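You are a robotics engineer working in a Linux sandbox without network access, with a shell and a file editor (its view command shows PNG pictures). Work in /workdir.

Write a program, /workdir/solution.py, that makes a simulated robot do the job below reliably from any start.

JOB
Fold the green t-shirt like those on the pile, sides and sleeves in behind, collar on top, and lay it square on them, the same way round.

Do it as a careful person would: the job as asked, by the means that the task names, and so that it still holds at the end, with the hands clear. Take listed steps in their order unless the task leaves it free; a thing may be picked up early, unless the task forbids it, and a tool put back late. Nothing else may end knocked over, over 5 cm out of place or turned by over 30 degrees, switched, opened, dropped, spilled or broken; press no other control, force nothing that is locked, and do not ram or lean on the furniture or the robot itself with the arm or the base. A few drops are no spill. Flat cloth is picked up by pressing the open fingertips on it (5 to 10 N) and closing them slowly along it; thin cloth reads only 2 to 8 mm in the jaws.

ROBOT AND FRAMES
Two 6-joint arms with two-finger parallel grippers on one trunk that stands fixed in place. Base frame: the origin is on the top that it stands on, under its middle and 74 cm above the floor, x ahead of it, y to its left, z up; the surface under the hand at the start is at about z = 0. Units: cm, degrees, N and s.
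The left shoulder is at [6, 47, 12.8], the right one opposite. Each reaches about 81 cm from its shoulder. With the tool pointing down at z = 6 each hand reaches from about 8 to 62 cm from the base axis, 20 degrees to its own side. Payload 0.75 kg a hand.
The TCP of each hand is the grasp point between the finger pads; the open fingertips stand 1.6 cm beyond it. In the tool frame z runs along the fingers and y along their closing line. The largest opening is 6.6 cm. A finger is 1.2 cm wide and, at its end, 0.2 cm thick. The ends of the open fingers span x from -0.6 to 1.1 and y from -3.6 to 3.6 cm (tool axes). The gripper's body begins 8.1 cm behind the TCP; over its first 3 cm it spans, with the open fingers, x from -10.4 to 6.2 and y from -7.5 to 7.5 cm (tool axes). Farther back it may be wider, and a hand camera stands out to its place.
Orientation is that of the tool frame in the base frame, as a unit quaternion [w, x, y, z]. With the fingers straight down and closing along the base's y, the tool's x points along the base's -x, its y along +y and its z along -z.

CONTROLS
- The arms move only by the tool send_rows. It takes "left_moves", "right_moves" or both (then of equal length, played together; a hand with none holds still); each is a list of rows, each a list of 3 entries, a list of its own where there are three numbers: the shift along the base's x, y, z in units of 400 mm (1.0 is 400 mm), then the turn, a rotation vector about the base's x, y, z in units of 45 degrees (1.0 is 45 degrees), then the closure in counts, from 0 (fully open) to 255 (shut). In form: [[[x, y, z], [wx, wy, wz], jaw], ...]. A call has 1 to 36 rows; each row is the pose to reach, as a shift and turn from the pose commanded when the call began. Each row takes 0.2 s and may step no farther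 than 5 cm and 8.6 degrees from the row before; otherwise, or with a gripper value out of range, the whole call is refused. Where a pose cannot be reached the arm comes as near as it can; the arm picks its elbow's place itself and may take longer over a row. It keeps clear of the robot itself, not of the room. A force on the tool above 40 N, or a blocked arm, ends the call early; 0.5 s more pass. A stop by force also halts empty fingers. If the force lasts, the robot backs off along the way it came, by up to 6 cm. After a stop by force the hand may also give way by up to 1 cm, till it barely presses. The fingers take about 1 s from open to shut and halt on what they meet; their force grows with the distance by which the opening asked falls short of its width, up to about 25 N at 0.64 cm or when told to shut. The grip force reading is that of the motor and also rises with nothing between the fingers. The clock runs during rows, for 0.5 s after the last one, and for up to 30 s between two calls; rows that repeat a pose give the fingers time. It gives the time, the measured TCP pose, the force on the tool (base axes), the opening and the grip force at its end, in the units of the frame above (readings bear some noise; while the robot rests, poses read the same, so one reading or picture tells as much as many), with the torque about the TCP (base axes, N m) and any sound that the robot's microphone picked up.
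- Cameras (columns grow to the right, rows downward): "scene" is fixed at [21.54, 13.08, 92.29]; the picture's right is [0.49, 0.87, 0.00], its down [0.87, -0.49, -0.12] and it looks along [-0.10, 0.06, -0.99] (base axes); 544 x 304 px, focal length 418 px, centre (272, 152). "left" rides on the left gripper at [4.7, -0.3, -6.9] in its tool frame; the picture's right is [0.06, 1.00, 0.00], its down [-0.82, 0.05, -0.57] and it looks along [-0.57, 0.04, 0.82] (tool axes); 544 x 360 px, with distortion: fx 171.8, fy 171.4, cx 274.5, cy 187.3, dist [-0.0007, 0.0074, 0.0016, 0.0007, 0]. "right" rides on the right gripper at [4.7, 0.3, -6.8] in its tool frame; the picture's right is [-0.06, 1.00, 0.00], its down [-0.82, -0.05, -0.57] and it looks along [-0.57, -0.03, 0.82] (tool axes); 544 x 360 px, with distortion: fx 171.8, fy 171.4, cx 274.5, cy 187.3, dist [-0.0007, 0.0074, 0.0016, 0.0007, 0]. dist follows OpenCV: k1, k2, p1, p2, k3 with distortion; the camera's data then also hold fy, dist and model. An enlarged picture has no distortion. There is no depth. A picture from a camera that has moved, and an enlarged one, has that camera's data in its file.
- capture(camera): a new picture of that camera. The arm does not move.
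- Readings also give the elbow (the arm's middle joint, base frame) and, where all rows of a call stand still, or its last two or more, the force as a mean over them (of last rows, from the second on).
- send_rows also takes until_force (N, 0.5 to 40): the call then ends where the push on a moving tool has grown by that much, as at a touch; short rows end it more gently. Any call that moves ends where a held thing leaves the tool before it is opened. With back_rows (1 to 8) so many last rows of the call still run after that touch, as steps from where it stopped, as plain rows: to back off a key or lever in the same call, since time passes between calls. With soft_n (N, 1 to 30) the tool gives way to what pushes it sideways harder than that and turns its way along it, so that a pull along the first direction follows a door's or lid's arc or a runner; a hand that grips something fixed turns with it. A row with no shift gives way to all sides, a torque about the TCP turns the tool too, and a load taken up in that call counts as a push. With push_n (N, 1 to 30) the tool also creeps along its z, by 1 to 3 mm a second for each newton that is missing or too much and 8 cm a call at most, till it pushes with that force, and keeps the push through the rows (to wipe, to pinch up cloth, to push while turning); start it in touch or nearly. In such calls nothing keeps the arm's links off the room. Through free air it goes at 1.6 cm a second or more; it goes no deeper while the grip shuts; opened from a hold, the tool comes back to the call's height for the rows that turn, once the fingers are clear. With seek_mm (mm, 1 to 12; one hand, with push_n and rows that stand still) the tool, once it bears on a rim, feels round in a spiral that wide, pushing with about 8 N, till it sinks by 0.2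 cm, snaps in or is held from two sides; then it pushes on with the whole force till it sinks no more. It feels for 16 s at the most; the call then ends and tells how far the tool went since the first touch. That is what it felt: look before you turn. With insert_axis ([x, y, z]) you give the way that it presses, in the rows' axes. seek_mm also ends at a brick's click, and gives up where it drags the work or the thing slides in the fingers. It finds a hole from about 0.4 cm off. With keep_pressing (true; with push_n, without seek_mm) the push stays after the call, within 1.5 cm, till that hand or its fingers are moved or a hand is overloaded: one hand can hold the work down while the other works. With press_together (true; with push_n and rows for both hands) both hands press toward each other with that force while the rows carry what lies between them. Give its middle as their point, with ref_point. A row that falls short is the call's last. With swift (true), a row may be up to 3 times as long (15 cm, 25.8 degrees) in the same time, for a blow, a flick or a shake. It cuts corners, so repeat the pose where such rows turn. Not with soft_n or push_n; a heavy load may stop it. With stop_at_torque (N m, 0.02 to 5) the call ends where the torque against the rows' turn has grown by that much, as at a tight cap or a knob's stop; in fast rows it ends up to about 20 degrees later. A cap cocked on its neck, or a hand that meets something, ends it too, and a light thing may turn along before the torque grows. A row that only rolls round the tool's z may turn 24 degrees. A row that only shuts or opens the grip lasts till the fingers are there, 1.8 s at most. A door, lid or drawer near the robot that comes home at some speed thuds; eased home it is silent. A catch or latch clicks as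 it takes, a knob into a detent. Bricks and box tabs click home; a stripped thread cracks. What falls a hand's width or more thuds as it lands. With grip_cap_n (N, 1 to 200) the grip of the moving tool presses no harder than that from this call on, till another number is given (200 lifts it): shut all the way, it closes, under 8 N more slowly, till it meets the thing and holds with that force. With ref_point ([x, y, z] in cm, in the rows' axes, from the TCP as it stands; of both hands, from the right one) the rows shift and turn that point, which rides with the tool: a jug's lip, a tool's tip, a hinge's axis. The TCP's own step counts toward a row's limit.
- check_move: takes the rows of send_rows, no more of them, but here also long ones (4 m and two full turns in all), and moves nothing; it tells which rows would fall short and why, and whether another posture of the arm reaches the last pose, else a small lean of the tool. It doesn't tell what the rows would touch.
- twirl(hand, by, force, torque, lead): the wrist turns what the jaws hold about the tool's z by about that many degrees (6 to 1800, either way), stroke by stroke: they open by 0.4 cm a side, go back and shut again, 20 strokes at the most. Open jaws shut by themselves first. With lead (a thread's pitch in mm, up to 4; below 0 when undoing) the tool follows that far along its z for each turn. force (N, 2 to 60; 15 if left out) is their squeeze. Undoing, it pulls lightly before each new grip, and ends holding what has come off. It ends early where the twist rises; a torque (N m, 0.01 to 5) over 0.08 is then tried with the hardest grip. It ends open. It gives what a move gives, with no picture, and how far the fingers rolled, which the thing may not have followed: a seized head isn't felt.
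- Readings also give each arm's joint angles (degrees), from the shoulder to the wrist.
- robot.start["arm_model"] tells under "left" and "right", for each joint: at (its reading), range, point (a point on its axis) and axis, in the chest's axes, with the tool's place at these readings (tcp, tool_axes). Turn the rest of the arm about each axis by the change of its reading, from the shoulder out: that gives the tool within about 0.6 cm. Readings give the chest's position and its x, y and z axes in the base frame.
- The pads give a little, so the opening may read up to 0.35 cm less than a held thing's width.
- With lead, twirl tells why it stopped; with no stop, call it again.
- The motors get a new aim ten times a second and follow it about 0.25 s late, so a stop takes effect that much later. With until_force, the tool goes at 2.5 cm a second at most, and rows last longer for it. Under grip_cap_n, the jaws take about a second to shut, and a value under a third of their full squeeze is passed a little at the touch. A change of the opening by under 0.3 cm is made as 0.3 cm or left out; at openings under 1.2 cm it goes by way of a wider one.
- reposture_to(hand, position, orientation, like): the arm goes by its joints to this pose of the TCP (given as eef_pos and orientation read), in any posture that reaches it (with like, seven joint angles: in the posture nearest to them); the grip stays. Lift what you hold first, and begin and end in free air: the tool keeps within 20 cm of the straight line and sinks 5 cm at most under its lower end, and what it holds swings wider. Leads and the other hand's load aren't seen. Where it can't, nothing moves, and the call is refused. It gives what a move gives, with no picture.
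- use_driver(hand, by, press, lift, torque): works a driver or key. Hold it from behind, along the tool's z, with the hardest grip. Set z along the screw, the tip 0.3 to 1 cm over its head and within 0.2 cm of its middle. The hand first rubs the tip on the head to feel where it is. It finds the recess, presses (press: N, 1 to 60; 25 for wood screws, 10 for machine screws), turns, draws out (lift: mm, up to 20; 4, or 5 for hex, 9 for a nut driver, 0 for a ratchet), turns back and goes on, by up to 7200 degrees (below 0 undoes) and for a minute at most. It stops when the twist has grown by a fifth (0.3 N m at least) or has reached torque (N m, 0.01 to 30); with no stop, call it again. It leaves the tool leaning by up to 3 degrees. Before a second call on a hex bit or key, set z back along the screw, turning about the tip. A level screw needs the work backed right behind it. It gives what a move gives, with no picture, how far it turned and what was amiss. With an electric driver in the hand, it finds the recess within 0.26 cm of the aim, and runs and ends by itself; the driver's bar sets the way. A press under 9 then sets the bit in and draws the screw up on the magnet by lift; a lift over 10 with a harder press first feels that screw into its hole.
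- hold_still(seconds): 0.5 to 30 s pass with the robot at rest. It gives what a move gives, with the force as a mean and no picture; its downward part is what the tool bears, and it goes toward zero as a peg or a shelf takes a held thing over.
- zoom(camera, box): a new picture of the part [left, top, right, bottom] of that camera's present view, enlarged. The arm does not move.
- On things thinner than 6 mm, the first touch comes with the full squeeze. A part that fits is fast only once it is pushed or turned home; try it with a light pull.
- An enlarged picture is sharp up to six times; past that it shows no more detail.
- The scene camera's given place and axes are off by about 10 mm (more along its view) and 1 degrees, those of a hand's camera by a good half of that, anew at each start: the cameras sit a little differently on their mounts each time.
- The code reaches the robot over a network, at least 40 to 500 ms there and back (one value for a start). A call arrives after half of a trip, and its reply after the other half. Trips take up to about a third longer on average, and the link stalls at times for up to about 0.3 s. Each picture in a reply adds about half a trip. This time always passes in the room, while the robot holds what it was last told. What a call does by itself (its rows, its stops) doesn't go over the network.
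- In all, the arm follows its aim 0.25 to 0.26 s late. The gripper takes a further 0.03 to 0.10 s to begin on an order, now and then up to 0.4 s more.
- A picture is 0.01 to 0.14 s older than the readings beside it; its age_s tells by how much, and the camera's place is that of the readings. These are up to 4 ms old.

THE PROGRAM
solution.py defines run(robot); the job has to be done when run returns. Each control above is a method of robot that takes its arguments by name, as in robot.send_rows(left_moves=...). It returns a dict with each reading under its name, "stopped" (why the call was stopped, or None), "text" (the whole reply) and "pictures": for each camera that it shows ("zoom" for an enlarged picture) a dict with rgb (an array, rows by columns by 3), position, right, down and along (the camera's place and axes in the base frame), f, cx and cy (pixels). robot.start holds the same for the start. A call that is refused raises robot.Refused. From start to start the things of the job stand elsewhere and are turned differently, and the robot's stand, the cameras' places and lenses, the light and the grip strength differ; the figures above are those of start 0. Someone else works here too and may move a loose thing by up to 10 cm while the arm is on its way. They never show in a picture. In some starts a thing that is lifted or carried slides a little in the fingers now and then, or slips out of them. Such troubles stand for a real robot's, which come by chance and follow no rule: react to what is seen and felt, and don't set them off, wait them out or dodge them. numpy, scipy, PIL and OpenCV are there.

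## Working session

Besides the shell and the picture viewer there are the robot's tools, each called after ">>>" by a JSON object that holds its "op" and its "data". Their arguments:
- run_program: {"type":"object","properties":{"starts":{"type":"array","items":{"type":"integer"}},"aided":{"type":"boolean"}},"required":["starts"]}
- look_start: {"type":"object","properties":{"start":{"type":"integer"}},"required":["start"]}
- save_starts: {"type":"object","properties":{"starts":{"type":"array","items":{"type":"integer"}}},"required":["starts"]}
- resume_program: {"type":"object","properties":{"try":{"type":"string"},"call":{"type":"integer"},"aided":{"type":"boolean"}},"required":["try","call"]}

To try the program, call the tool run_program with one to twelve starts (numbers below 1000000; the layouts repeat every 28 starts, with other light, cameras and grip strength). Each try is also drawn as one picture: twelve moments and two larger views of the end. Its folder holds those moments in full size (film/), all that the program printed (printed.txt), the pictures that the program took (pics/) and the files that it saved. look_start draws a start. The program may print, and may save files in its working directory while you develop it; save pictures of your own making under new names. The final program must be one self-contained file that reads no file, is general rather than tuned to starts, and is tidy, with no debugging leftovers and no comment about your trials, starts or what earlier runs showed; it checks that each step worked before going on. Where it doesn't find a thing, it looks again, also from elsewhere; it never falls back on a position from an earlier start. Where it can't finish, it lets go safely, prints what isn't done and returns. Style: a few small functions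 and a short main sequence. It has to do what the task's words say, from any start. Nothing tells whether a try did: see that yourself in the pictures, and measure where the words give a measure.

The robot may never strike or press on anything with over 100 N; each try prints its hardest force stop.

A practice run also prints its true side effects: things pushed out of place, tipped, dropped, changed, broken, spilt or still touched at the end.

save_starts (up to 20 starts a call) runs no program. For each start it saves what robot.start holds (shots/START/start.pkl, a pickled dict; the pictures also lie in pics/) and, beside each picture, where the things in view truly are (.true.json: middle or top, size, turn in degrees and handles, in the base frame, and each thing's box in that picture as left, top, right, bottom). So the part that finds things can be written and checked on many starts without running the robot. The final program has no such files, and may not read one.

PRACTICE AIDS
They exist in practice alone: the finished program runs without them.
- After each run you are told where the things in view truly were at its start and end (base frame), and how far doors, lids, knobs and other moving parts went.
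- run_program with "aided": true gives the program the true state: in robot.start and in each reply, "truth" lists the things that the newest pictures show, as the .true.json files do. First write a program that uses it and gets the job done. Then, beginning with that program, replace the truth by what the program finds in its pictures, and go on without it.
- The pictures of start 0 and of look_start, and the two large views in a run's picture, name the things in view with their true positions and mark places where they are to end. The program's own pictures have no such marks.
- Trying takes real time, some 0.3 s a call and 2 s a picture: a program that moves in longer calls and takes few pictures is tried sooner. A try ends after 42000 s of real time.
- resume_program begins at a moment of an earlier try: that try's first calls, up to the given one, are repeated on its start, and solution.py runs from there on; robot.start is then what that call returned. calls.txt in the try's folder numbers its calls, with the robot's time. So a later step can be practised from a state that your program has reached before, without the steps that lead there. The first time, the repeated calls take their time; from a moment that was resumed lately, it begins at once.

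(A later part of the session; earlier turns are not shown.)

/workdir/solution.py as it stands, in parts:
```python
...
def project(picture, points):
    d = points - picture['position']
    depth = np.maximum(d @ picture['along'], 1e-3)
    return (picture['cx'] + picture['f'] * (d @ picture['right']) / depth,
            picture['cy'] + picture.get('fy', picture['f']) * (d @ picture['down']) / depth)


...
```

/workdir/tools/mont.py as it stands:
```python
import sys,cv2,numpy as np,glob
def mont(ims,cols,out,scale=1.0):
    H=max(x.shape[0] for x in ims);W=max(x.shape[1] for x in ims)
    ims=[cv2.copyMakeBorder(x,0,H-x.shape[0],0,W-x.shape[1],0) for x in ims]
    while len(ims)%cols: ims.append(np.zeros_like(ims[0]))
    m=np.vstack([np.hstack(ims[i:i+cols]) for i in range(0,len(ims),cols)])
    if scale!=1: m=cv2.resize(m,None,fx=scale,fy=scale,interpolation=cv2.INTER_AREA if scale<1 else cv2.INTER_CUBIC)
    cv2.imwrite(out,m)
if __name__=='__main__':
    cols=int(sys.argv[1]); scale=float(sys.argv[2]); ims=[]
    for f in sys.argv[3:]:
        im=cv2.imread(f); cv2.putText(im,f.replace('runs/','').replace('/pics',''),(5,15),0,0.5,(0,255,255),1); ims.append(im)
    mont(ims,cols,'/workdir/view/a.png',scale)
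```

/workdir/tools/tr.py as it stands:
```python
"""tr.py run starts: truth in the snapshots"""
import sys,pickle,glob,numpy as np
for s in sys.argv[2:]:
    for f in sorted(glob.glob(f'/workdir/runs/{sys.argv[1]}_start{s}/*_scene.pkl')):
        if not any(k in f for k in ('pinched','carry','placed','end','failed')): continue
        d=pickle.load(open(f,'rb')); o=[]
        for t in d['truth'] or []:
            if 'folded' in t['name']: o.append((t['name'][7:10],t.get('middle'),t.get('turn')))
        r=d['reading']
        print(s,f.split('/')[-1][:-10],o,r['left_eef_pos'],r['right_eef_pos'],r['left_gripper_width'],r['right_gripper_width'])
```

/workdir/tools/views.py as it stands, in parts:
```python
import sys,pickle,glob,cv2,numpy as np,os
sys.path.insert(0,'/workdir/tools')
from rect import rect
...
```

View /workdir/view/a.png

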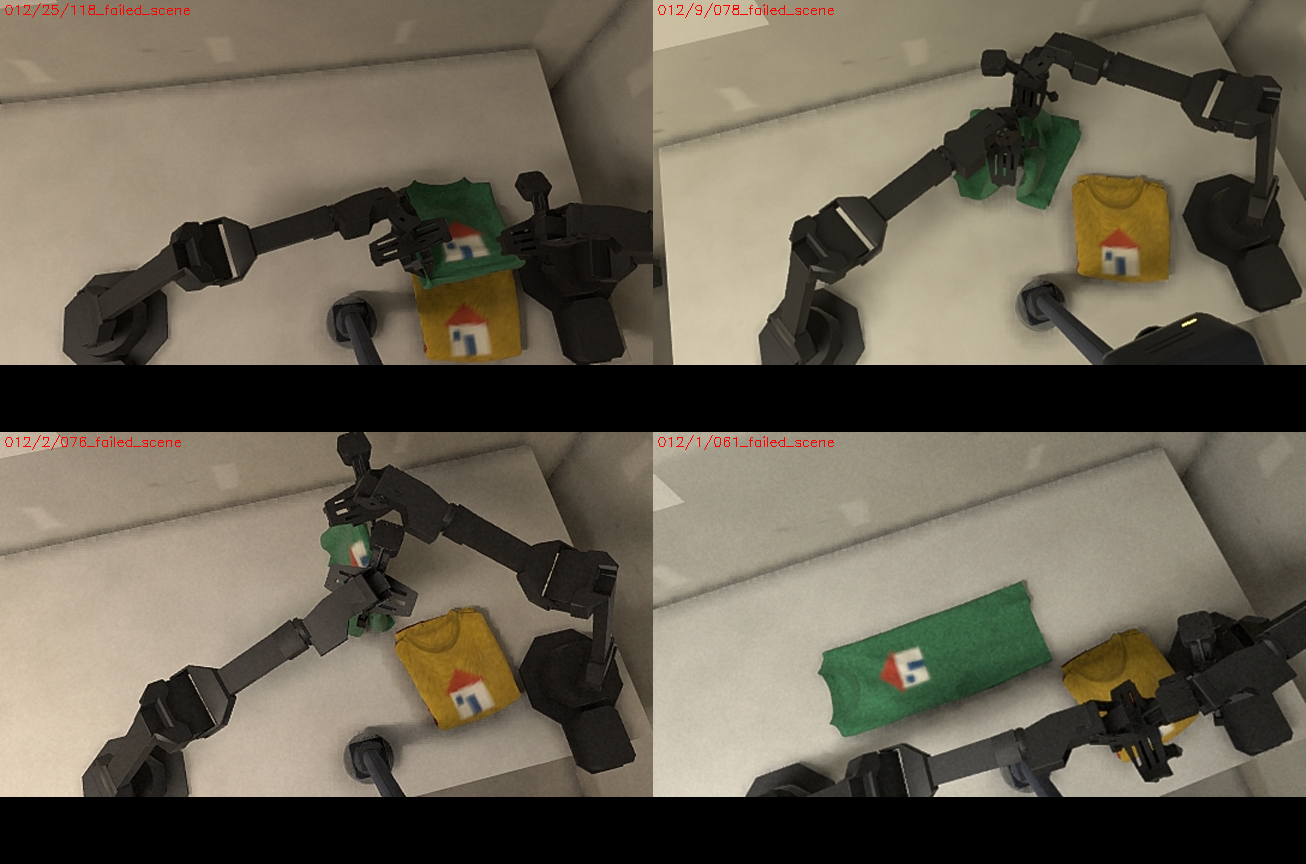

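```bash
cd /workdir; sed -i "s/t.get('middle'),t.get('turn')/t.get('centre'),t.get('yaw')/" tools/tr.py; python3 tools/tr.py 012 4 5 6 22 25; python3 - <<'E'
import json,glob
for s in range(28):
    o=None
    for f in glob.glob(f'/workdir/shots/{s}/**/*.true.json',recursive=True):
        j=json.load(open(f)); j=j if isinstance(j,list) else j.get('things',j)
        for t in j:
            if 'yellow' in t['name']: o=(t['centre'],t['yaw']+90)
    print(s,o,end='; ')
E
cat src/b_vision.py src/c_find.py
```

```text
4 073_pinched [('yel', [14.2, -25.5, 3.1], -104.0)] [19.9, 10.82, 1.65] [35.35, 13.4, 2.44] 0.32 0.32
4 075_carry [('yel', [14.2, -25.5, 3.1], -104.0)] [26.48, -19.61, 20.92] [42.3, -18.02, 20.1] 0.32 0.32
4 078_placed [('yel', [12.2, -25.0, 3.1], -103.0)] [9.14, -13.67, 6.3] [4.77, -31.84, 6.87] 0.32 0.28
4 082_end [('yel', [12.2, -25.0, 3.1], -104.0)] [29.14, 52.58, 24.92] [40.15, -46.98, 20.17] 6.6 6.6
5 072_pinched [('yel', [17.0, -21.8, 3.1], -61.0), ('red', [18.3, -21.9, 1.0], -63.0)] [19.74, 17.47, 1.95] [35.05, 18.47, 1.91] 0.8 0.44
5 075_carry [('yel', [17.0, -21.8, 3.1], -61.0), ('red', [18.3, -21.9, 1.0], -63.0)] [26.84, -10.28, 14.96] [41.36, -5.13, 15.45] 0.8 0.44
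5 078_placed [('yel', [15.6, -22.7, 3.1], -61.0), ('red', [17.2, -22.5, 1.0], -63.0)] [6.19, -22.6, 7.3] [13.28, -33.04, 7.73] 0.72 0.4
5 082_end [('yel', [15.6, -22.7, 3.1], -61.0), ('red', [17.2, -22.5, 1.0], -63.0)] [29.41, 51.6, 24.71] [40.04, -46.8, 20.44] 6.6 6.6
6 071_pinched [('yel', [16.4, -23.8, 3.1], -106.0)] [19.1, 10.81, 2.18] [34.98, 14.63, 1.24] 0.39 0.6
6 073_carry [('yel', [16.4, -23.8, 3.1], -106.0), ('red', [17.2, -25.0, 1.0], -108.0)] [26.64, -20.01, 13.15] [44.19, -17.11, 12.25] 0.36 0.47
6 076_placed [('yel', [12.8, -22.8, 3.1], -108.0)] [8.86, -14.16, 6.77] [8.79, -31.87, 6.59] 0.36 0.47
6 080_end [('yel', [12.8, -22.8, 3.1], -108.0)] [29.64, 52.46, 24.19] [40.02, -46.97, 20.17] 6.55 6.58
22 074_pinched [('yel', [4.8, -24.3, 3.1], -90.0), ('red', [5.8, -25.1, 1.0], -92.0)] [19.21, 12.8, 1.18] [33.85, 14.12, 1.31] 0.61 0.38
22 076_carry [('yel', [4.8, -24.3, 3.1], -90.0), ('red', [5.8, -25.1, 1.0], -92.0)] [19.82, -14.4, 20.36] [35.55, -16.39, 20.04] 0.45 0.38
22 079_placed [('yel', [4.0, -24.4, 3.1], -92.0)] [-3.87, -16.17, 6.69] [-2.75, -32.51, 6.45] 0.45 0.38
22 083_end [] [29.65, 52.23, 24.78] [39.85, -47.15, 20.25] 6.59 6.56
25 114_pinched [('yel', [1.6, -23.4, 3.1], -95.0), ('red', [2.5, -24.7, 1.0], -97.0)] [17.95, 11.96, 2.42] [35.28, 13.49, 1.65] 0.5 0.45
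25 116_carry [('yel', [1.6, -23.4, 3.1], -95.0), ('red', [2.5, -24.7, 1.0], -97.0)] [15.88, -16.01, 9.75] [33.41, -20.35, 9.96] 0.47 0.38
25 118_failed [('yel', [1.4, -23.4, 3.1], -94.0)] [6.93, -15.97, 9.67] [9.44, -33.75, 11.24] 0.45 0.4
0 ([13.8, -23.4, 3.1], -16.0); 1 ([6.1, -25.1, 3.1], 13.0); 2 ([13.8, -23.0, 3.1], 10.0); 3 ([13.9, -25.1, 3.1], 0.0); 4 ([14.2, -25.5, 3.1], -14.0); 5 ([17.0, -21.8, 3.1], 29.0); 6 ([16.4, -23.8, 3.1], -16.0); 7 ([14.2, -24.4, 3.1], -25.0); 8 ([20.5, -24.1, 3.1], -3.0); 9 ([11.1, -21.7, 3.1], -19.0); 10 None; 11 ([24.3, -25.6, 3.1], 16.0); 12 ([20.1, -22.4, 3.1], 17.0); 13 ([11.4, -22.2, 3.1], 10.0); 14 ([21.9, -15.9, 3.1], -29.0); 15 ([19.0, -22.7, 3.1], -4.0); 16 ([13.0, -20.8, 3.1], -10.0); 17 ([18.6, -25.5, 3.1], -5.0); 18 ([10.4, -21.6, 3.1], 6.0); 19 ([13.0, -20.8, 3.1], -9.0); 20 ([16.5, -22.0, 3.1], -9.0); 21 ([22.9, -23.0, 3.1], -13.0); 22 ([4.8, -24.3, 3.1], 0.0); 23 ([21.0, -22.3, 3.1], 28.0); 24 ([17.1, -24.4, 3.1], 17.0); 25 None; 26 ([17.2, -23.2, 3.1], -16.0); 27 ([22.2, -13.9, 3.1], 20.0); 
# ---------------------------------------------------------------- pictures

def colour_masks(rgb):
    """The shirt, the pile, the print's red roof and the dark robot, with the table taken as white."""
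    colours = cv2.GaussianBlur(rgb, (3, 3), 0).astype(np.float32) + 6
    palest = colours.min(2)
    white = np.median(colours[palest >= np.percentile(palest[::4, ::4], 92)], 0)
    r, g, b = cv2.split(colours / white)
    shirt, pile = (g > 1.17 * r) & (g > 1.05 * b), (r > 1.5 * b) & (r > g)
    light = np.maximum(r, g)
    return dict(shirt=shirt, pile=pile, roof=(r > 1.7 * g) & (r > 1.7 * b), light=light,
                dark=(light < 0.4) & ~shirt & ~pile)


def project(picture, points):
    d = points - picture['position']
    depth = np.maximum(d @ picture['along'], 1e-3)
    return (picture['cx'] + picture['f'] * (d @ picture['right']) / depth,
            picture['cy'] + picture.get('fy', picture['f']) * (d @ picture['down']) / depth)


def rays(picture, u, v):
    return (np.outer((u - picture['cx']) / picture['f'], picture['right']) + picture['along']
            + np.outer((v - picture['cy']) / picture.get('fy', picture['f']), picture['down']))


def fingertips(opening):
    return np.array([FINGERTIP * [1, s, 1] + [0, s * opening / 2, 0] for s in (-1, 1)])


def mount_error(picture, at, opening):
    """How far a hand's camera sits from its given place (tool axes), by where the fingertips show."""
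    turn, tips = rotation(at), fingertips(opening)
    u, v = project(picture, at[:3] + turn.apply(tips))
    top, found = int(v.mean()) - 30, []
    grey, cloth = picture['light'], picture['shirt']
    for side, left in ((1, int(u.mean()) - 110), (-1, int(u.mean()) + 5)):
        box = np.s_[top:top + 85, left:left + 105]
        low, high = np.percentile(grey[box], [5, 85])
        dark = (grey[box] < low + 0.4 * (high - low)) & ~cloth[box]
        count, labels = cv2.connectedComponents(
            cv2.morphologyEx(dark.astype(np.uint8), cv2.MORPH_OPEN, np.ones((3, 3))))
        if count < 2:
            return None
        rows, columns = np.nonzero(labels == np.bincount(labels[-12:].ravel(), minlength=count)[1:].argmax() + 1)
        outermost = side * columns - 1.2 * rows
        corner = outermost > outermost.max() - 1
        found.append([columns[corner].mean() + left, rows[corner].mean() + top])
    sight = turn.inv().apply(rays(picture, *np.transpose(found)))
    across = np.eye(3) - np.einsum('ni,nj->nij', sight, sight) / (sight ** 2).sum(1)[:, None, None]
    error = (np.linalg.solve(across.sum(0), np.einsum('nij,nj->i', across, tips))
             - turn.inv().apply(picture['position'] - at[:3]))
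    return error if np.linalg.norm(error) < 2.4 else None


def hidden_by_robot(picture):
    """Pixels that show the dark robot, or lie where the camera's own fingers are."""
    width = 21 if 'tips' in picture else 5
    hidden = cv2.morphologyEx(picture['dark'].astype(np.uint8), cv2.MORPH_OPEN, np.ones((width, width)))
    if 'tips' in picture:
        u, v = project(picture, picture['tips'])
        rows, columns = np.indices(hidden.shape)
        below, aside = rows - v.mean(), abs(columns - u.mean()) - abs(u[1] - u[0]) / 2
        hidden |= (below > 0.1 * aside - 5) & (aside > 0.25 * below - 4)
    return cv2.dilate(hidden, np.ones((5, 5))) > 0


def sample(layer, points):
    return map_coordinates(layer.astype(float), ((points - ORIGIN) / CELL).T, order=1, mode='nearest')


def clearance(mask):
    """The distance of each cell from the nearest one outside the mask."""
    return cv2.distanceTransform(mask.astype(np.uint8), cv2.DIST_L2, 5) * CELL


def largest_patch(mask, convex=False):
    """The largest patch of a mask, with its holes filled."""
    contours, _ = cv2.findContours(mask.astype(np.uint8), cv2.RETR_EXTERNAL, cv2.CHAIN_APPROX_NONE)
    largest = [cv2.convexHull(c) if convex else c for c in sorted(contours, key=cv2.contourArea)[-1:]]
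    return cv2.drawContours(np.zeros(mask.shape, np.uint8), largest, -1, 1, -1) > 0


class View:
    """A top view of the shirt or the pile, with the parts that the camera could not see."""

    def __init__(self, picture, thing='shirt', z=0.5, offsets=None):
        self.picture, self.thing, self.z = picture, thing, z
        self.pixels = project(picture, np.dstack([GRID, np.full(GRID.shape[:2], z)]))
        self.hidden = self.layer(hidden_by_robot(picture), outside=1)
        self.coloured = self.layer(picture[thing])
        self.patch = largest_patch(self.coloured | self.layer(picture['roof']) & (clearance(~self.coloured) < 3),
                                   convex=thing == 'pile')
        self.offsets = [] if offsets is None else offsets

    def layer(self, mask, outside=0):
        u, v = (np.clip(c, -9, 1e4).astype(np.float32) for c in self.pixels)
        return cv2.remap(mask.astype(np.float32), u, v, cv2.INTER_LINEAR, borderValue=outside) > 0.5

    def outline(self):
        """Evenly spaced points round the cloth, anticlockwise."""
        if self.patch.sum() * CELL ** 2 < 60:
            raise Hidden(f'the {self.thing} is not in view')
        contours, _ = cv2.findContours(self.patch.astype(np.uint8), cv2.RETR_EXTERNAL, cv2.CHAIN_APPROX_NONE)
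        points = ORIGIN + CELL * contours[0][:, 0, ::-1]
        points = sum(np.roll(points, k, 0) for k in range(-2, 3)) / 5
        way = np.r_[0, np.cumsum(np.linalg.norm(np.diff(points, axis=0), axis=1))]
        return np.column_stack([np.interp(np.arange(0, way[-1], CELL), way, c) for c in points.T])

    def require(self, points, share=0.9):
        """Fails unless most of these points lie clear of everything hidden."""
        if np.mean(sample(clearance(~self.hidden), points) > 0.8) < share:
            raise Hidden(f'the {self.thing} is partly hidden')

    def expected_offset(self, hand, xy):
        """What to take from a place in this view to get the hand's reading there."""
        weights = [(1 if h == hand else 0.3) / (np.sum((at - xy) ** 2) + 100) for h, at, _ in self.offsets]
        return np.average([o for _, _, o in self.offsets], 0, weights) if weights else np.zeros(2)


def rough_offset(view, close, centre, expected, search):
    """The shift, up to search cm from the expected one, that lays a close view best on a wider one."""
    reach, half = int(search / CELL), int(14 / CELL)
    unsure = view.hidden | (clearance(view.coloured | ~view.patch) < 2) & (clearance(view.patch) > 1)
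    wide = np.where(unsure, 0, np.where(view.patch, 1, -1))
    near = np.where(close.hidden, 0, np.where(close.coloured, 1, -1)) * np.exp(-((GRID - centre) ** 2).sum(2) / 98)

    def cut(layer, middle, size):
        i, j = np.round((middle - ORIGIN) / CELL).astype(int) + 2 * size
        return np.pad(layer, 2 * size)[i - size:i + size, j - size:j + size].astype(np.float32)

    near = cut(near, centre, half)
    score = cv2.matchTemplate(cut(wide, centre + expected, half + reach), near, cv2.TM_CCORR) / max(abs(near).sum(), 1)
    shifts = CELL * (np.dstack(np.indices(score.shape)) - reach)
    best = np.unravel_index(np.argmax(score - 0.25 * (shifts ** 2).sum(2) / search ** 2), score.shape)
    return expected + shifts[best]


def register(view, picture, expected, search):
    """The place of a hand's fingertips in a view less their read place, and the share of edges that agree."""
    pivot = picture['tips'].mean(0)
    close = View(picture, view.thing, view.z)
    start = np.r_[rough_offset(view, close, pivot[:2], expected, search), 0, 0, 0, 0]
    cloth = cv2.medianBlur(picture[view.thing].astype(np.uint8), 5)
    v, u = np.nonzero((cv2.morphologyEx(cloth, cv2.MORPH_GRADIENT, np.ones((3, 3))) > 0) & ~hidden_by_robot(picture))
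    sight = rays(picture, u[::5], v[::5])
    distance = cv2.GaussianBlur(clearance(~view.patch) - clearance(view.patch) + CELL * (view.patch - 0.5), (0, 0), 1)

    def spots(error):
        turn = Rotation.from_rotvec(error[3:], degrees=True)
        camera, turned = pivot + error[:3] + turn.apply(picture['position'] - pivot), turn.apply(sight)
        return camera[:2] + turned[:, :2] * (view.z - camera[2]) / np.minimum(turned[:, 2:], -1e-3)

    def misfit(error):
        off = sample(distance, spots(error)) / (0.35 + 0.005 * spread ** 2)
        return np.r_[0.5 * off / np.sqrt(1 + off ** 2), (error - start) / [1, 1, 0.4, 2.5, 2.5, 1.5]]

    spread = np.linalg.norm(spots(start) - start[:2] - pivot[:2], axis=1)
    used = (spread < 20) & (sample(clearance(~view.hidden), spots(start)) > 1) & (sample(distance, spots(start)) > -2.5)
    if used.sum() < 20:
        return start[:2], 0.0
    sight, spread = sight[used], spread[used]
    fit = least_squares(misfit, start, x_scale=[1, 1, 1, 4, 4, 4], max_nfev=20)
    register.last = fit.x, spots(fit.x), start[:2] #DBG
    return fit.x[:2], np.mean(abs(fit.fun[:-6]) < 0.42)


# ---------------------------------------------------------------- places on the cloth

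def stretch(outline, index, first, last):
    """The part of an outline from first to last cm beyond one of its points."""
    steps = np.arange(round(first / CELL), round(last / CELL), 1 if last > first else -1)
    return outline[(index + steps) % len(outline)]


def fit_line(points):
    """The middle and direction of a row of points, and how far they stray from straight."""
    middle = points.mean(0)
    direction = np.linalg.svd(points - middle, full_matrices=False)[2][0]
    direction *= np.sign(direction @ (points[-1] - points[0]))
    return middle, direction, abs((points - middle) @ left_of(direction)).max()


def find_tip(view, towards=180):
    """The point of the heap that sticks out farthest on one side, and the way it points."""
    outline, middle = view.outline(), GRID[view.patch].mean(0)
    view.require(outline, 0.7)
    out = outline - middle
    index = np.argmax(np.linalg.norm(out, axis=1) * (abs(wrap(bearing(out.T) - towards)) < 50))
    view.require(stretch(outline, index, -4, 4))
    return outline[index], unit(out[index])


def find_hem(view, sleeve):
    """The hem's corner, farthest from the held sleeve, and the hem's direction from there."""
    outline = view.outline()
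    length = np.linalg.norm(outline - sleeve, axis=1)
    index = np.argmax(length)
    view.require(stretch(outline, index, -10, 10))
    middle, along, crooked = fit_line(stretch(outline, index, -1, -8))
    side_middle, side, _ = fit_line(stretch(outline, index, 1, 5))
    angle = wrap(bearing(along) - bearing(side))
    find_hem.last = length[index], angle, crooked, bearing(along) #DBG
    if length[index] < 47 or not 68 < angle < min(118, 100 + 4 * (length[index] - 47)) or crooked > 0.5:
        raise Failed('the hem does not lie flat')
    return middle + along * ((side_middle - middle) @ left_of(side)) / (along @ left_of(side)), along


def find_print(view):
    """The middle of the printed house and the direction of its roof, which points to the collar."""
    depth = clearance(view.patch)
    roof = largest_patch((depth > 1.2) & view.layer(view.picture['roof']))
    near = clearance(~roof) < 6.5
    wall = largest_patch((depth > 0.5) & near & ~view.coloured & ~roof)
    if roof.sum() * CELL ** 2 < 3 or wall.sum() * CELL ** 2 < 10:
        view.require(view.outline(), 0.97)
        raise Failed(f'the print on the {view.thing} does not show')
    return GRID[roof | wall].mean(0), unit(GRID[roof].mean(0) - GRID[wall].mean(0))


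def find_shoulder(view):
    """Where the collar meets the shoulder seam on the wearer's left, and the seam's direction."""
    outline = view.outline()
    house, up = find_print(view)
    guess = house + 15.5 * up - 5.8 * left_of(up)
    span = int(2 / CELL)
    before, after = outline - np.roll(outline, span, 0), np.roll(outline, -span, 0) - outline
    score = wrap(bearing(after.T) - bearing(before.T)) - np.sum((outline - guess) ** 2, 1)
    index = np.argmax(score)
    view.require(stretch(outline, index, -10, 10))
    middle, along, crooked = fit_line(stretch(outline, index, -1.5, -9.5))
    neck = fit_line(stretch(outline, index, 1, 10))[1]
    find_shoulder.last = score[index], wrap(bearing(along) - bearing(up)), crooked, wrap(bearing(neck) - bearing(up)),np.linalg.norm(outline[index]-guess) #DBG
    if score[index] < 20 or crooked > 0.8 or abs(wrap(bearing(neck) - bearing(up) - 90)) > 30:
        raise Failed('the shoulder does not lie flat')
    return middle + along * ((outline[index] - middle) @ along), along


def find_oblong(view, up):
    """The middle, lengthwise direction, length and width of a folded garment, and how well it fills them."""
    outline = view.outline()
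    cells = GRID[view.patch]
    for _ in range(3):
        along, across = outline @ up, outline @ left_of(up)
        ends, sides = np.percentile(cells @ up, [0.3, 99.7]), np.percentile(cells @ left_of(up), [0.3, 99.7])
        mid_length, mid_width = abs(along - ends.mean()) < 0.4 * np.ptp(ends), abs(across - sides.mean()) < 0.4 * np.ptp(sides)
        edges = [mid_length & (across < sides.mean()), mid_length & (across > sides.mean())]
        slope = np.mean([np.polyfit(along[edge], across[edge], 1)[0] for edge in edges])
        up = unit(up + slope * left_of(up))
    along, across = outline @ up, outline @ left_of(up)
    sides = [np.median(across[edge]) for edge in edges]
    ends = [np.percentile(along[mid_width & (along < along.mean())], 30),
            np.percentile(along[mid_width & (along > along.mean())], 85)]
    middle = np.mean(ends) * up + np.mean(sides) * left_of(up)
    beyond = np.maximum(abs((outline - middle) @ up) - np.ptp(ends) / 2, abs((outline - middle) @ left_of(up)) - np.ptp(sides) / 2)
    return Oblong(middle, up, np.ptp(ends), np.ptp(sides), beyond.max())


def find_folded(view):
    view.require(view.outline())
    return find_oblong(view, find_print(view)[1])


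def find_pile(view):
    """The pile; a dark edge may be its shadow, so that only matters where its shape is odd."""
    pile = find_oblong(view, find_print(view)[1])
    filled = view.patch.sum() * CELL ** 2 / (pile.length * pile.width)
    if filled < 0.93 or abs(pile.width / pile.length - 0.875) > 0.04:
        view.require(view.outline())
    return pile
```

```bash
cd /workdir; cat tools/views.py; cat dev/dry.py; cat > /tmp/wall.py <<'E'
import sys,pickle,cv2,numpy as np; sys.path.insert(0,'/workdir/tools'); sys.path.insert(0,'/workdir')
from mont import mont
import importlib.util
sp=importlib.util.spec_from_file_location('s','/workdir/solution.py'); S=importlib.util.module_from_spec(sp); sp.loader.exec_module(S)
ims=[]
for s in range(0,28,2):
    st=pickle.load(open(f'/workdir/shots/{s}/start.pkl','rb')); p=st['pictures']['scene']
    X,Y=np.mgrid[80:-20:-0.5,75:-75:-0.5]
    u,v=S.project(p,np.dstack([X,Y,0*X]))
    im=cv2.remap(np.ascontiguousarray(p['rgb'][...,::-1]),u.astype(np.float32),v.astype(np.float32),cv2.INTER_LINEAR)
    im=np.clip(im*1.3,0,255).astype(np.uint8)
    for x in (0,57): cv2.line(im,(0,int((80-x)*2)),(300,int((80-x)*2)),(0,0,255),1)
    cv2.circle(im,(150,160),11,(0,255,255),1); cv2.line(im,(int((75+65)*2),0),(int((75+65)*2),200),(0,0,255),1)
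    cv2.putText(im,str(s),(4,14),0,.5,(0,255,255),1); ims.append(im)
mont(ims,4,'/workdir/view/a.png')
E
python3 /tmp/wall.py
```

```text
import sys,pickle,glob,cv2,numpy as np,os
sys.path.insert(0,'/workdir/tools')
from rect import rect
from mont import mont
# usage: [S=1,2] views.py run name cols scale [x0 x1 y0 y1]
run,name,cols,s=sys.argv[1],sys.argv[2],int(sys.argv[3]),float(sys.argv[4])
ext=[float(x) for x in sys.argv[5:9]] or [0,62,-25,55]
only=os.environ.get('S'); ims=[]
for d in sorted(glob.glob(f'runs/{run}_start*'),key=lambda d:int(d.split('start')[1])):
    if only and d.split('start')[1] not in only.split(','): continue
    for nm in name.split(','):
      for f in sorted(glob.glob(f'{d}/*_{nm}_scene.pkl')):
        D=pickle.load(open(f,'rb')); im=rect(D['pic'],float(os.environ.get('Z',0.5)),ext[:2],ext[2:],s)
        im=cv2.convertScaleAbs(im,alpha=1.3)
        g=[t for t in D['truth'] or [] if 'green' in t['name']]
        if g and 'own_corners' in g[0]:
            for k,c in enumerate(g[0]['own_corners']+[g[0]['neck']]):
                cv2.circle(im,(int((ext[3]-c[1])*s),int((ext[1]-c[0])*s)),3,[(0,0,255),(0,128,255),(255,0,0),(255,0,255),(255,255,255)][k],-1)
        cv2.putText(im,d.split('start')[1]+' '+nm,(25,30),0,0.6,(0,0,255),2); ims.append(im)
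mont(ims,cols,os.environ.get('O','view/a.png'))
"""Dry run of the dev build against a kinematic stand-in."""
import sys,os,pickle,glob,json; sys.path.insert(0,'/workdir/dev')
import lib, numpy as np
from mock import Mock
os.makedirs('/tmp/dry',exist_ok=True); os.chdir('/tmp/dry'); os.system('rm -f *')
G={'__name__':'sol'}; exec(open('/tmp/dev_build.py').read(),G)
def arr(p): return {k:(np.array(v,float) if k in('position','right','down','along') else v) for k,v in p.items()}
class M(Mock):
    def __init__(s,i,rec):
        super().__init__(i); s.rec=rec; s.w={h:6.6 for h in lib.HANDS}; s.i=i
    def reply(s,**k):
        o=super().reply(**k); o['stopped']=None
        for h in lib.HANDS: o[h+'_gripper_width']=s.w[h]
        return o
    def send_rows(s,**k):
        for h in lib.HANDS:
            if k.get(h+'_moves'): s.w[h]=max(0.7,6.6*(1-k[h+'_moves'][-1][2]/255))
        json.dumps(k); return super().send_rows(**k)
    def check_move(s,**k): json.dumps(k); return s.reply()
    def capture(s,camera):
        s.t+=.4; f=sys._getframe(); names=[]; thing=None
        while f: names.append(f.f_code.co_name); thing=thing or f.f_locals.get('thing'); f=f.f_back
        p=s.start['pictures'][camera]
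        for fn,nm in(('take_hem','line'),('take_shoulder','diag'),('lay_on_pile','strip')):
            if camera=='scene' and fn in names and thing=='shirt': p=pickle.load(open(glob.glob(f'/workdir/runs/{s.rec}/*_{nm}_scene.pkl')[0],'rb'))['pic']
        return s.reply(pictures={camera:arr(p)})
G['mount_error']=lambda *a:np.zeros(3)
G['register']=lambda view,picture,expected,search:(np.zeros(2),1.0)
for i in map(int,sys.argv[1].split(',')):
    m=M(i,'009_start2'); G['run'](m); print(i,'sim time',round(m.t))
```

View /workdir/view/a.png

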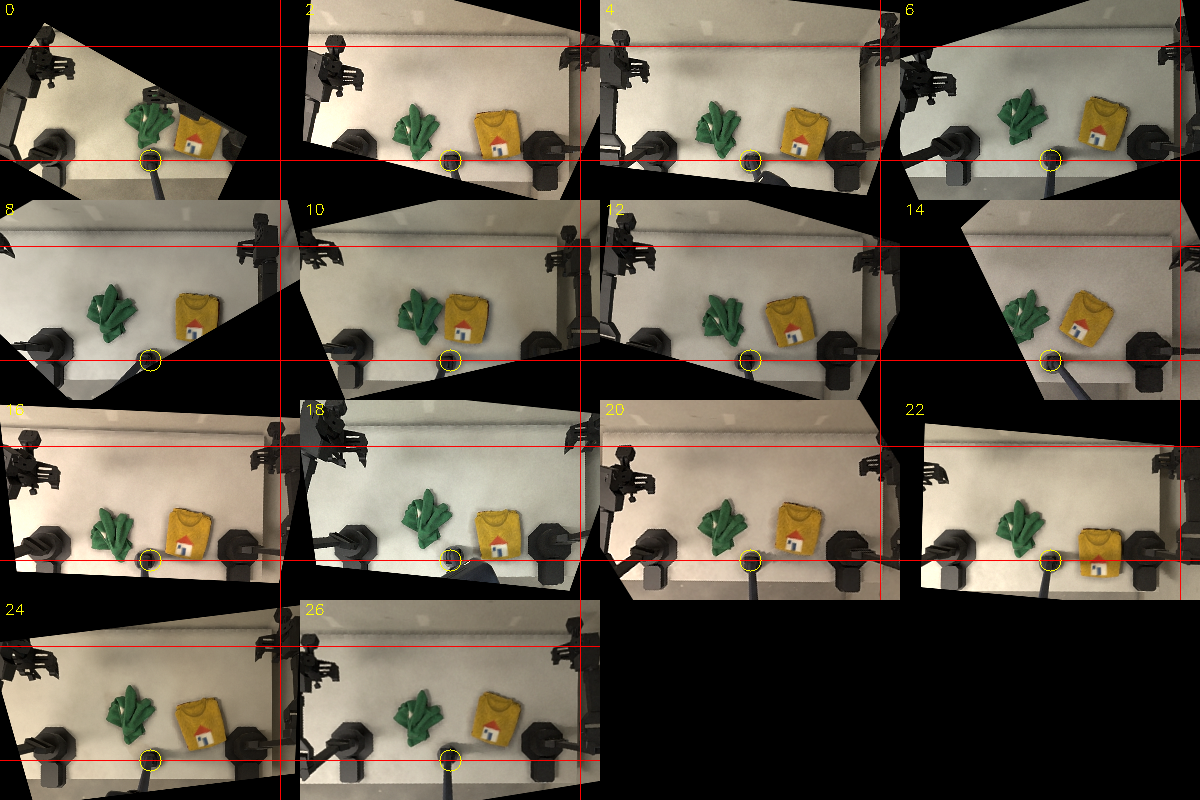

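```bash
cd /workdir; for s in 2 4 5 6 9 12 22; do echo "== $s"; awk '/pinched|layonpile.pinch rows=8/{f=1} f' runs/012_start$s/log.txt | grep -A1 -E 'rows=' | grep -v '^--' | sed -E 's/err=\[([^,]*,[^,]*,[^,]*)[^]]*\]/e[\1]/g; s/F=\[[^]]*\]//g; s/real=[0-9/]+//' | cut -c1-190 | head -12; done; F=""; for s in 5 6 4 22; do F="$F $(ls runs/012_start$s/film/* | sed -n '9,11p')"; done; echo $F
```

```text
== 2
#71 layonpile.pinch rows=8 t=108.1  | l [21.2, 13.1, 3.6, -18.6, 28.7, -9.6] e[0.4, -0.3, -1.2]  w=0.79 | r [35.6, 13.0, 3.4, 41.5, 27.0, 23.9] e[-0.6, 1.0, -0.8]  w=0.57
      own=[[25.2, -9.3, 0.2], [33.4, -9.9, 0.2], [23.9, 23.1, 0.6], [34.6, 23.1, 0.1]] neck=[27.2, 33.3, 0.2]
#73 layonpile.carry rows=18 t=110.9  | l [25.6, -14.5, 22.1, -58.7, 18.2, -30.9] e[-2.3, 16.5, -1.0]  w=0.35 | r [40.6, -11.3, 22.1, 1.3, 12.5, 3.1] e[-2.8, 13.9, -3.5]  w=0.55
    !! left hand out of reach, approached as far as the arm can: row 10 (row 10: the arm would meet the other arm; short by 0.6 cm and 1.0 degrees)
#74 layonpile.carry rows=8 t=111.7  | l [25.6, -14.5, 22.1, -58.7, 18.2, -30.9] e[-2.7, 15.8, -1.2]  w=0.35 | r [40.6, -11.3, 22.1, 1.3, 12.5, 3.1] e[-3.0, 13.0, -0.6]  w=0.55
    !! left hand out of reach, approached as far as the arm can: row 1 (row 1: the arm would meet the other arm; short by 3.2 cm and 7.0 degrees)
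#75 layonpile.carry rows=8 t=113.4  | l [25.6, -14.5, 22.1, -58.7, 18.2, -30.9] e[2.3, 7.5, 0.3]  w=0.35 | r [40.6, -11.3, 22.1, 1.3, 12.5, 3.1] e[2.1, 4.0, 2.2]  w=0.31
    !! the right forearm leant on something, up to 27 N
== 4
#72 layonpile.pinch rows=8 t=109.6  | l [19.5, 11.0, 3.4, 91.3, 0.8, -17.7] e[0.4, -0.2, -1.7]  w=0.32 | r [36.0, 12.6, 3.1, 91.1, -1.0, 35.6] e[-0.6, 0.8, -0.7]  w=0.32
      own=[[23.1, -12.9, 0.2], [36.4, -11.8, 0.2], [21.5, 23.1, 0.7], [34.2, 23.2, 0.1]] neck=[25.9, 32.9, 0.2]
#74 layonpile.carry rows=20 t=114.8  | l [25.7, -20.0, 22.0, 32.9, 9.1, -49.3] e[0.8, 0.4, -1.1]  w=0.32 | r [41.6, -18.2, 21.9, 32.9, -0.4, -1.0] e[0.7, 0.2, -1.8]  w=0.32
      own=[[21.0, -14.6, 1.7], [34.1, -19.7, 0.2], [38.6, -18.6, 0.1], [27.6, -17.0, 0.7]] neck=[33.5, -15.4, 0.2]
#76 layonpile.carry rows=26 t=121.1  | l [8.6, -13.4, 6.7, -12.9, 0.0, -20.0] e[0.9, -0.3, -0.4]  w=0.32 | r [4.4, -31.6, 6.6, -12.9, 0.0, -30.0] e[0.6, -0.3, 0.6]  w=0.28
      own=[[20.3, -15.6, 3.9], [25.4, -35.5, 0.7], [21.9, -35.3, 4.3], [24.6, -21.3, 5.0]] neck=[25.4, -30.5, 2.6]
#77 layonpile.carry rows=1 t=122.0  | l [8.6, -13.4, 6.7, -12.9, 0.0, -20.0] e[0.6, -0.3, -0.4]  w=0.32 | r [4.4, -31.6, 6.6, -12.9, 0.0, -30.0] e[0.4, -0.2, 0.3]  w=0.28
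      own=[[20.2, -15.6, 3.9], [25.2, -35.6, 0.7], [21.7, -35.3, 4.4], [24.4, -21.4, 5.0]] neck=[25.2, -30.6, 2.7]
#79 layonpile rows=1 t=123.7  | l [8.9, -13.6, 6.4, -12.7, 0.2, -20.0] e[-1.3, 0.2, -0.4]  w=3.04 | r [4.6, -31.7, 6.8, -13.2, 0.4, -30.3] e[-0.2, -0.3, 0.1]  w=2.8
      own=[[20.2, -15.6, 3.9], [25.2, -35.6, 0.7], [21.6, -35.3, 4.4], [24.4, -21.4, 5.0]] neck=[25.1, -30.5, 2.8]
#80 layonpile rows=15 t=127.4  | l [30.0, 14.0, 28.0, -50.0, 0.0, 0.0] e[-1.2, -0.5, -0.6]  w=3.04 | r [36.0, -38.0, 26.0, 0.0, 0.0, 0.0] e[-0.8, -0.2, -0.8]  w=3.0
      own=[[20.2, -15.6, 3.9], [25.2, -35.6, 0.7], [21.7, -35.3, 4.4], [24.5, -21.4, 4.9]] neck=[25.1, -30.5, 2.7]
== 5
#71 layonpile.pinch rows=8 t=105.2  | l [19.5, 17.6, 3.7, -16.1, 29.2, -8.5] e[0.2, -0.1, -1.7]  w=0.8 | r [35.6, 17.5, 3.3, 44.2, 30.0, 28.9] e[-0.5, 0.9, -1.3]  w=0.44
      own=[[22.9, -4.7, 0.2], [35.3, -4.2, 0.2], [24.4, 27.5, 0.5], [33.1, 24.8, 0.1]] neck=[25.3, 37.7, 0.2]
#73 layonpile.carry rows=17 t=108.3  | l [25.9, -10.5, 15.2, -47.7, 13.4, -22.5] e[-2.3, 11.3, -1.0]  w=0.8 | r [41.2, -5.2, 15.0, 12.3, 14.0, 13.6] e[-2.2, 9.5, -2.7]  w=0.44
    !! left hand out of reach, approached as far as the arm can: row 12 (row 12: the arm would meet the other arm; short by 1.3 cm and 1.0 degrees)
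#74 layonpile.carry rows=5 t=109.9  | l [25.9, -10.5, 15.2, -47.7, 13.4, -22.5] e[1.0, 0.2, -0.2]  w=0.8 | r [41.2, -5.2, 15.0, 12.3, 14.0, 13.6] e[0.2, 0.0, 0.4]  w=0.44
    !! the right forearm leant on something, up to 16 N
#76 layonpile.carry rows=20 t=114.6  | l [5.9, -22.1, 7.0, -75.3, -0.0, -35.0] e[0.3, -0.5, 0.4]  w=0.72 | r [13.2, -33.0, 6.7, -15.3, 0.0, 0.0] e[0.3, -0.3, 2.5]  w=0.4
      own=[[26.3, -11.5, 5.2], [29.4, -24.1, 5.3], [23.6, -21.5, 5.4], [21.6, -26.1, 4.6]] neck=[26.6, -17.3, 5.7]
#77 layonpile.carry rows=1 t=115.6  | l [5.9, -22.1, 7.0, -75.3, -0.0, -35.0] e[0.3, -0.5, 0.3]  w=0.72 | r [13.2, -33.0, 6.7, -15.3, 0.0, 0.0] e[0.1, -0.1, 1.0]  w=0.4
      own=[[26.3, -11.6, 5.1], [29.4, -24.2, 5.3], [23.6, -21.5, 5.4], [21.6, -26.1, 4.6]] neck=[26.6, -17.3, 5.7]
#79 layonpile rows=1 t=116.8  | l [6.1, -22.4, 7.2, -75.4, -0.1, -35.5] e[-1.0, -0.2, 0.2]  w=3.0 | r [13.2, -33.0, 7.3, -15.4, 0.8, 0.2] e[0.0, -0.0, 0.4]  w=3.04
      own=[[26.3, -11.5, 5.1], [29.4, -24.1, 5.3], [23.6, -21.5, 5.4], [21.6, -26.1, 4.6]] neck=[26.6, -17.3, 5.7]
== 6
#70 layonpile.pinch rows=8 t=115.1  | l [18.3, 11.1, 3.2, 89.5, -0.0, -18.0] e[0.8, -0.3, -1.1]  w=0.39 | r [35.5, 13.8, 3.5, 89.6, 0.1, 36.0] e[-0.5, 0.8, -2.3]  w=0.6
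      own=[[25.0, -9.9, 0.2], [33.2, -10.4, 0.3], [23.4, 25.0, 0.5], [34.4, 24.1, 0.1]] neck=[26.3, 35.1, 0.2]
#72 layonpile.carry rows=19 t=119.9  | l [25.2, -21.3, 15.0, 31.0, 7.2, -45.1] e[1.5, 1.3, -1.8]  w=0.36 | r [43.7, -16.7, 15.0, 31.0, 0.1, 15.9] e[0.5, -0.4, -2.8]  w=0.47
      own=[[26.5, -14.0, 0.2], [32.3, -21.6, 0.2], [34.2, -12.0, 1.1], [39.1, -11.5, 0.1]] neck=[36.6, -1.8, 0.2]
#74 layonpile.carry rows=26 t=126.0  | l [9.5, -13.7, 6.7, -15.3, 0.0, -20.0] e[-0.5, -0.6, 0.1]  w=0.36 | r [8.2, -31.7, 6.7, -15.3, 0.0, 0.0] e[1.1, -0.3, 0.1]  w=0.49
      own=[[27.4, -20.1, 3.8], [25.3, -31.2, 2.6], [20.2, -24.8, 5.3], [21.8, -30.2, 5.1]] neck=[26.7, -29.5, 1.3]
#75 layonpile.carry rows=1 t=126.8  | l [9.5, -13.7, 6.7, -15.3, 0.0, -20.0] e[-0.6, -0.5, 0.1]  w=0.36 | r [8.2, -31.7, 6.7, -15.3, 0.0, 0.0] e[0.6, -0.1, -0.1]  w=0.47
      own=[[27.2, -20.2, 3.8], [25.1, -31.3, 2.6], [19.9, -24.8, 5.3], [21.5, -30.2, 5.1]] neck=[26.4, -29.7, 1.4]
#77 layonpile rows=1 t=133.6  | l [9.1, -14.0, 6.7, -15.6, 0.2, -20.4] e[-0.4, -0.3, 0.2]  w=3.04 | r [8.5, -31.8, 6.6, -15.8, 0.3, 0.2] e[-0.2, -0.3, -0.3]  w=2.96
    !! left hand out of reach, approached as far as the arm can: row 1 (row 1: the arm can't take that pose from this posture; short by 0.0 cm and 3.0 degrees)
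#78 layonpile rows=15 t=137.4  | l [30.0, 14.0, 28.0, -50.0, 0.0, 0.0] e[0.3, 0.2, -1.3]  w=3.04 | r [36.0, -38.0, 26.0, 0.0, 0.0, 0.0] e[-0.4, 0.0, -0.7]  w=2.99
      own=[[27.2, -20.2, 3.9], [24.9, -31.4, 2.5], [19.8, -24.9, 5.2], [21.4, -30.3, 5.1]] neck=[26.2, -29.8, 1.4]
== 9
#75 layonpile.pinch rows=8 t=132.3  | l [19.4, 13.4, 3.3, 89.0, -0.3, -18.0] e[1.2, 0.0, -1.5]  w=0.65 | r [34.7, 14.3, 3.0, 88.9, 0.3, 35.8] e[-2.1, 1.0, -1.0]  w=0.61
      own=[[22.8, -9.5, 0.2], [36.1, -9.4, 0.2], [23.4, 25.6, 0.5], [34.3, 24.3, 0.1]] neck=[27.1, 34.8, 0.2]
#77 layonpile.carry rows=16 t=135.6  | l [22.6, -18.7, 15.0, 28.2, 3.9, -35.1] e[5.6, 15.4, -1.4]  w=0.61 | r [37.1, -16.7, 15.0, 28.2, 0.2, 15.8] e[1.8, 11.1, -2.4]  w=0.49
    !! stopped in row 12 (right hand): the arm was blocked (hand on the other arm); the commanded pose is now the measured one
== 12
#70 layonpile.pinch rows=8 t=122.0  | l [19.1, 14.0, 3.6, -15.7, 29.1, -8.1] e[0.1, -0.1, -1.1]  w=0.65 | r [36.1, 15.4, 3.1, 44.6, 29.7, 29.0] e[-0.3, 0.6, -1.2]  w=0.44
      own=[[24.0, -6.3, 0.2], [32.8, -7.5, 1.1], [23.1, 26.0, 0.5], [32.7, 26.2, 0.1]] neck=[27.9, 36.5, 0.2]
#72 layonpile.carry rows=19 t=125.3  | l [28.4, -14.8, 22.2, -54.0, 20.1, -33.6] e[-6.8, 17.8, -0.9]  w=0.59 | r [44.3, -6.0, 22.0, 6.0, 14.0, 13.7] e[-6.0, 13.2, -2.6]  w=0.42
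    !! left hand out of reach, approached as far as the arm can: row 10 (row 10: the arm would meet the other arm; short by 2.3 cm and 3.0 degrees)
#73 layonpile.carry rows=10 t=126.5  | l [28.4, -14.8, 22.2, -54.0, 20.1, -33.6] e[-5.4, 15.3, -0.4]  w=0.61 | r [44.3, -6.0, 22.0, 6.0, 14.0, 13.7] e[-4.5, 11.3, -0.1]  w=0.42
    !! left hand out of reach, approached as far as the arm can: row 2 (row 2: the arm would meet the other arm; short by 2.1 cm and 2.0 degrees)
#74 layonpile.carry rows=8 t=127.6  | l [28.4, -14.8, 22.2, -54.0, 20.1, -33.6] e[-5.2, 14.6, -0.2]  w=0.59 | r [44.3, -6.0, 22.0, 6.0, 14.0, 13.7] e[-4.2, 10.3, 0.0]  w=0.42
    !! left hand out of reach, approached as far as the arm can: row 1 (row 1: the arm would meet the other arm; short by 3.2 cm and 5.0 degrees)
#75 layonpile.carry rows=8 t=128.7  | l [28.4, -14.8, 22.2, -54.0, 20.1, -33.6] e[-4.2, 13.3, 0.1]  w=0.61 | r [44.3, -6.0, 22.0, 6.0, 14.0, 13.7] e[-2.9, 8.8, 0.2]  w=0.42
    !! left hand out of reach, approached as far as the arm can: row 1 (row 1: the arm would meet the other arm; short by 1.0 cm and 2.0 degrees)
#76 layonpile.carry rows=8 t=129.7  | l [28.4, -14.8, 22.2, -54.0, 20.1, -33.6] e[-4.2, 13.2, 0.1]  w=0.61 | r [44.3, -6.0, 22.0, 6.0, 14.0, 13.7] e[-2.9, 8.7, 0.2]  w=0.42
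    !! left hand out of reach, approached as far as the arm can: row 1 (row 1: the arm would meet the other arm; short by 2.0 cm and 5.0 degrees)
== 22
#73 layonpile.pinch rows=8 t=126.3  | l [18.8, 13.2, 3.3, 88.3, -0.2, -18.0] e[0.4, -0.4, -2.2]  w=0.61 | r [34.7, 13.1, 3.6, 88.1, 1.1, 30.2] e[-0.9, 1.0, -2.3]  w=0.38
      own=[[21.9, -10.6, 0.2], [33.8, -11.4, 0.5], [20.6, 23.6, 0.6], [30.5, 21.3, 0.1]] neck=[26.6, 34.2, 0.2]
#75 layonpile.carry rows=17 t=131.0  | l [18.4, -15.2, 21.9, 41.3, -7.8, -33.4] e[1.4, 0.8, -1.6]  w=0.45 | r [35.1, -16.3, 22.0, 41.3, 0.4, 14.0] e[0.4, -0.1, -2.0]  w=0.38
      own=[[19.6, -15.8, 0.6], [32.9, -19.0, 0.1], [32.9, -17.0, 1.0], [23.3, -18.7, 3.7]] neck=[27.2, -11.9, 0.2]
#77 layonpile.carry rows=22 t=136.9  | l [-4.8, -16.2, 6.6, 0.2, -17.5, -30.3] e[1.0, 0.0, 0.1]  w=0.45 | r [-3.0, -32.4, 6.7, 0.2, 0.0, 0.0] e[0.9, -0.2, -0.1]  w=0.35
    !! left hand out of reach, approached as far as the arm can: row 22 (row 22: the arm would meet the robot's body; short by 1.4 cm and 0.0 degrees)
#78 layonpile.carry rows=1 t=137.9  | l [-4.8, -16.2, 6.6, 0.2, -17.5, -30.3] e[0.9, 0.0, 0.1]  w=0.45 | r [-3.0, -32.4, 6.7, 0.2, 0.0, 0.0] e[0.3, -0.2, -0.2]  w=0.38
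    !! left hand out of reach, approached as far as the arm can: row 1 (row 1: the arm would meet the robot's body; short by 1.0 cm and 1.0 degrees)
#80 layonpile rows=1 t=139.8  | l [-3.9, -16.2, 6.7, 0.2, -16.9, -29.7] e[-0.3, 0.1, -0.2]  w=3.04 | r [-2.8, -32.5, 6.4, 0.0, 0.3, -0.1] e[-0.3, -0.4, -0.2]  w=2.94
      own=[[13.6, -20.3, 5.0], [13.6, -38.9, 1.4], [13.6, -31.4, 4.9], [10.4, -24.7, 4.8]] neck=[16.4, -25.4, 3.9]
#81 layonpile rows=14 t=143.4  | l [30.0, 14.0, 28.0, -50.0, 0.0, 0.0] e[-0.4, -0.4, -0.4]  w=3.04 | r [36.0, -38.0, 26.0, 0.0, 0.0, 0.0] e[-0.8, -0.2, -0.7]  w=2.98
      own=[[13.6, -20.3, 5.0], [13.6, -38.9, 1.4], [13.7, -31.4, 4.9], [10.4, -24.7, 4.8]] neck=[16.4, -25.3, 3.9]
runs/012_start5/film/08_95s.png runs/012_start5/film/09_105s.png runs/012_start5/film/10_125s.png runs/012_start6/film/08_105s.png runs/012_start6/film/09_120s.png runs/012_start6/film/10_127s.png runs/012_start4/film/08_103s.png runs/012_start4/film/09_115s.png runs/012_start4/film/10_122s.png runs/012_start22/film/08_109s.png runs/012_start22/film/09_127s.png runs/012_start22/film/10_138s.png
```

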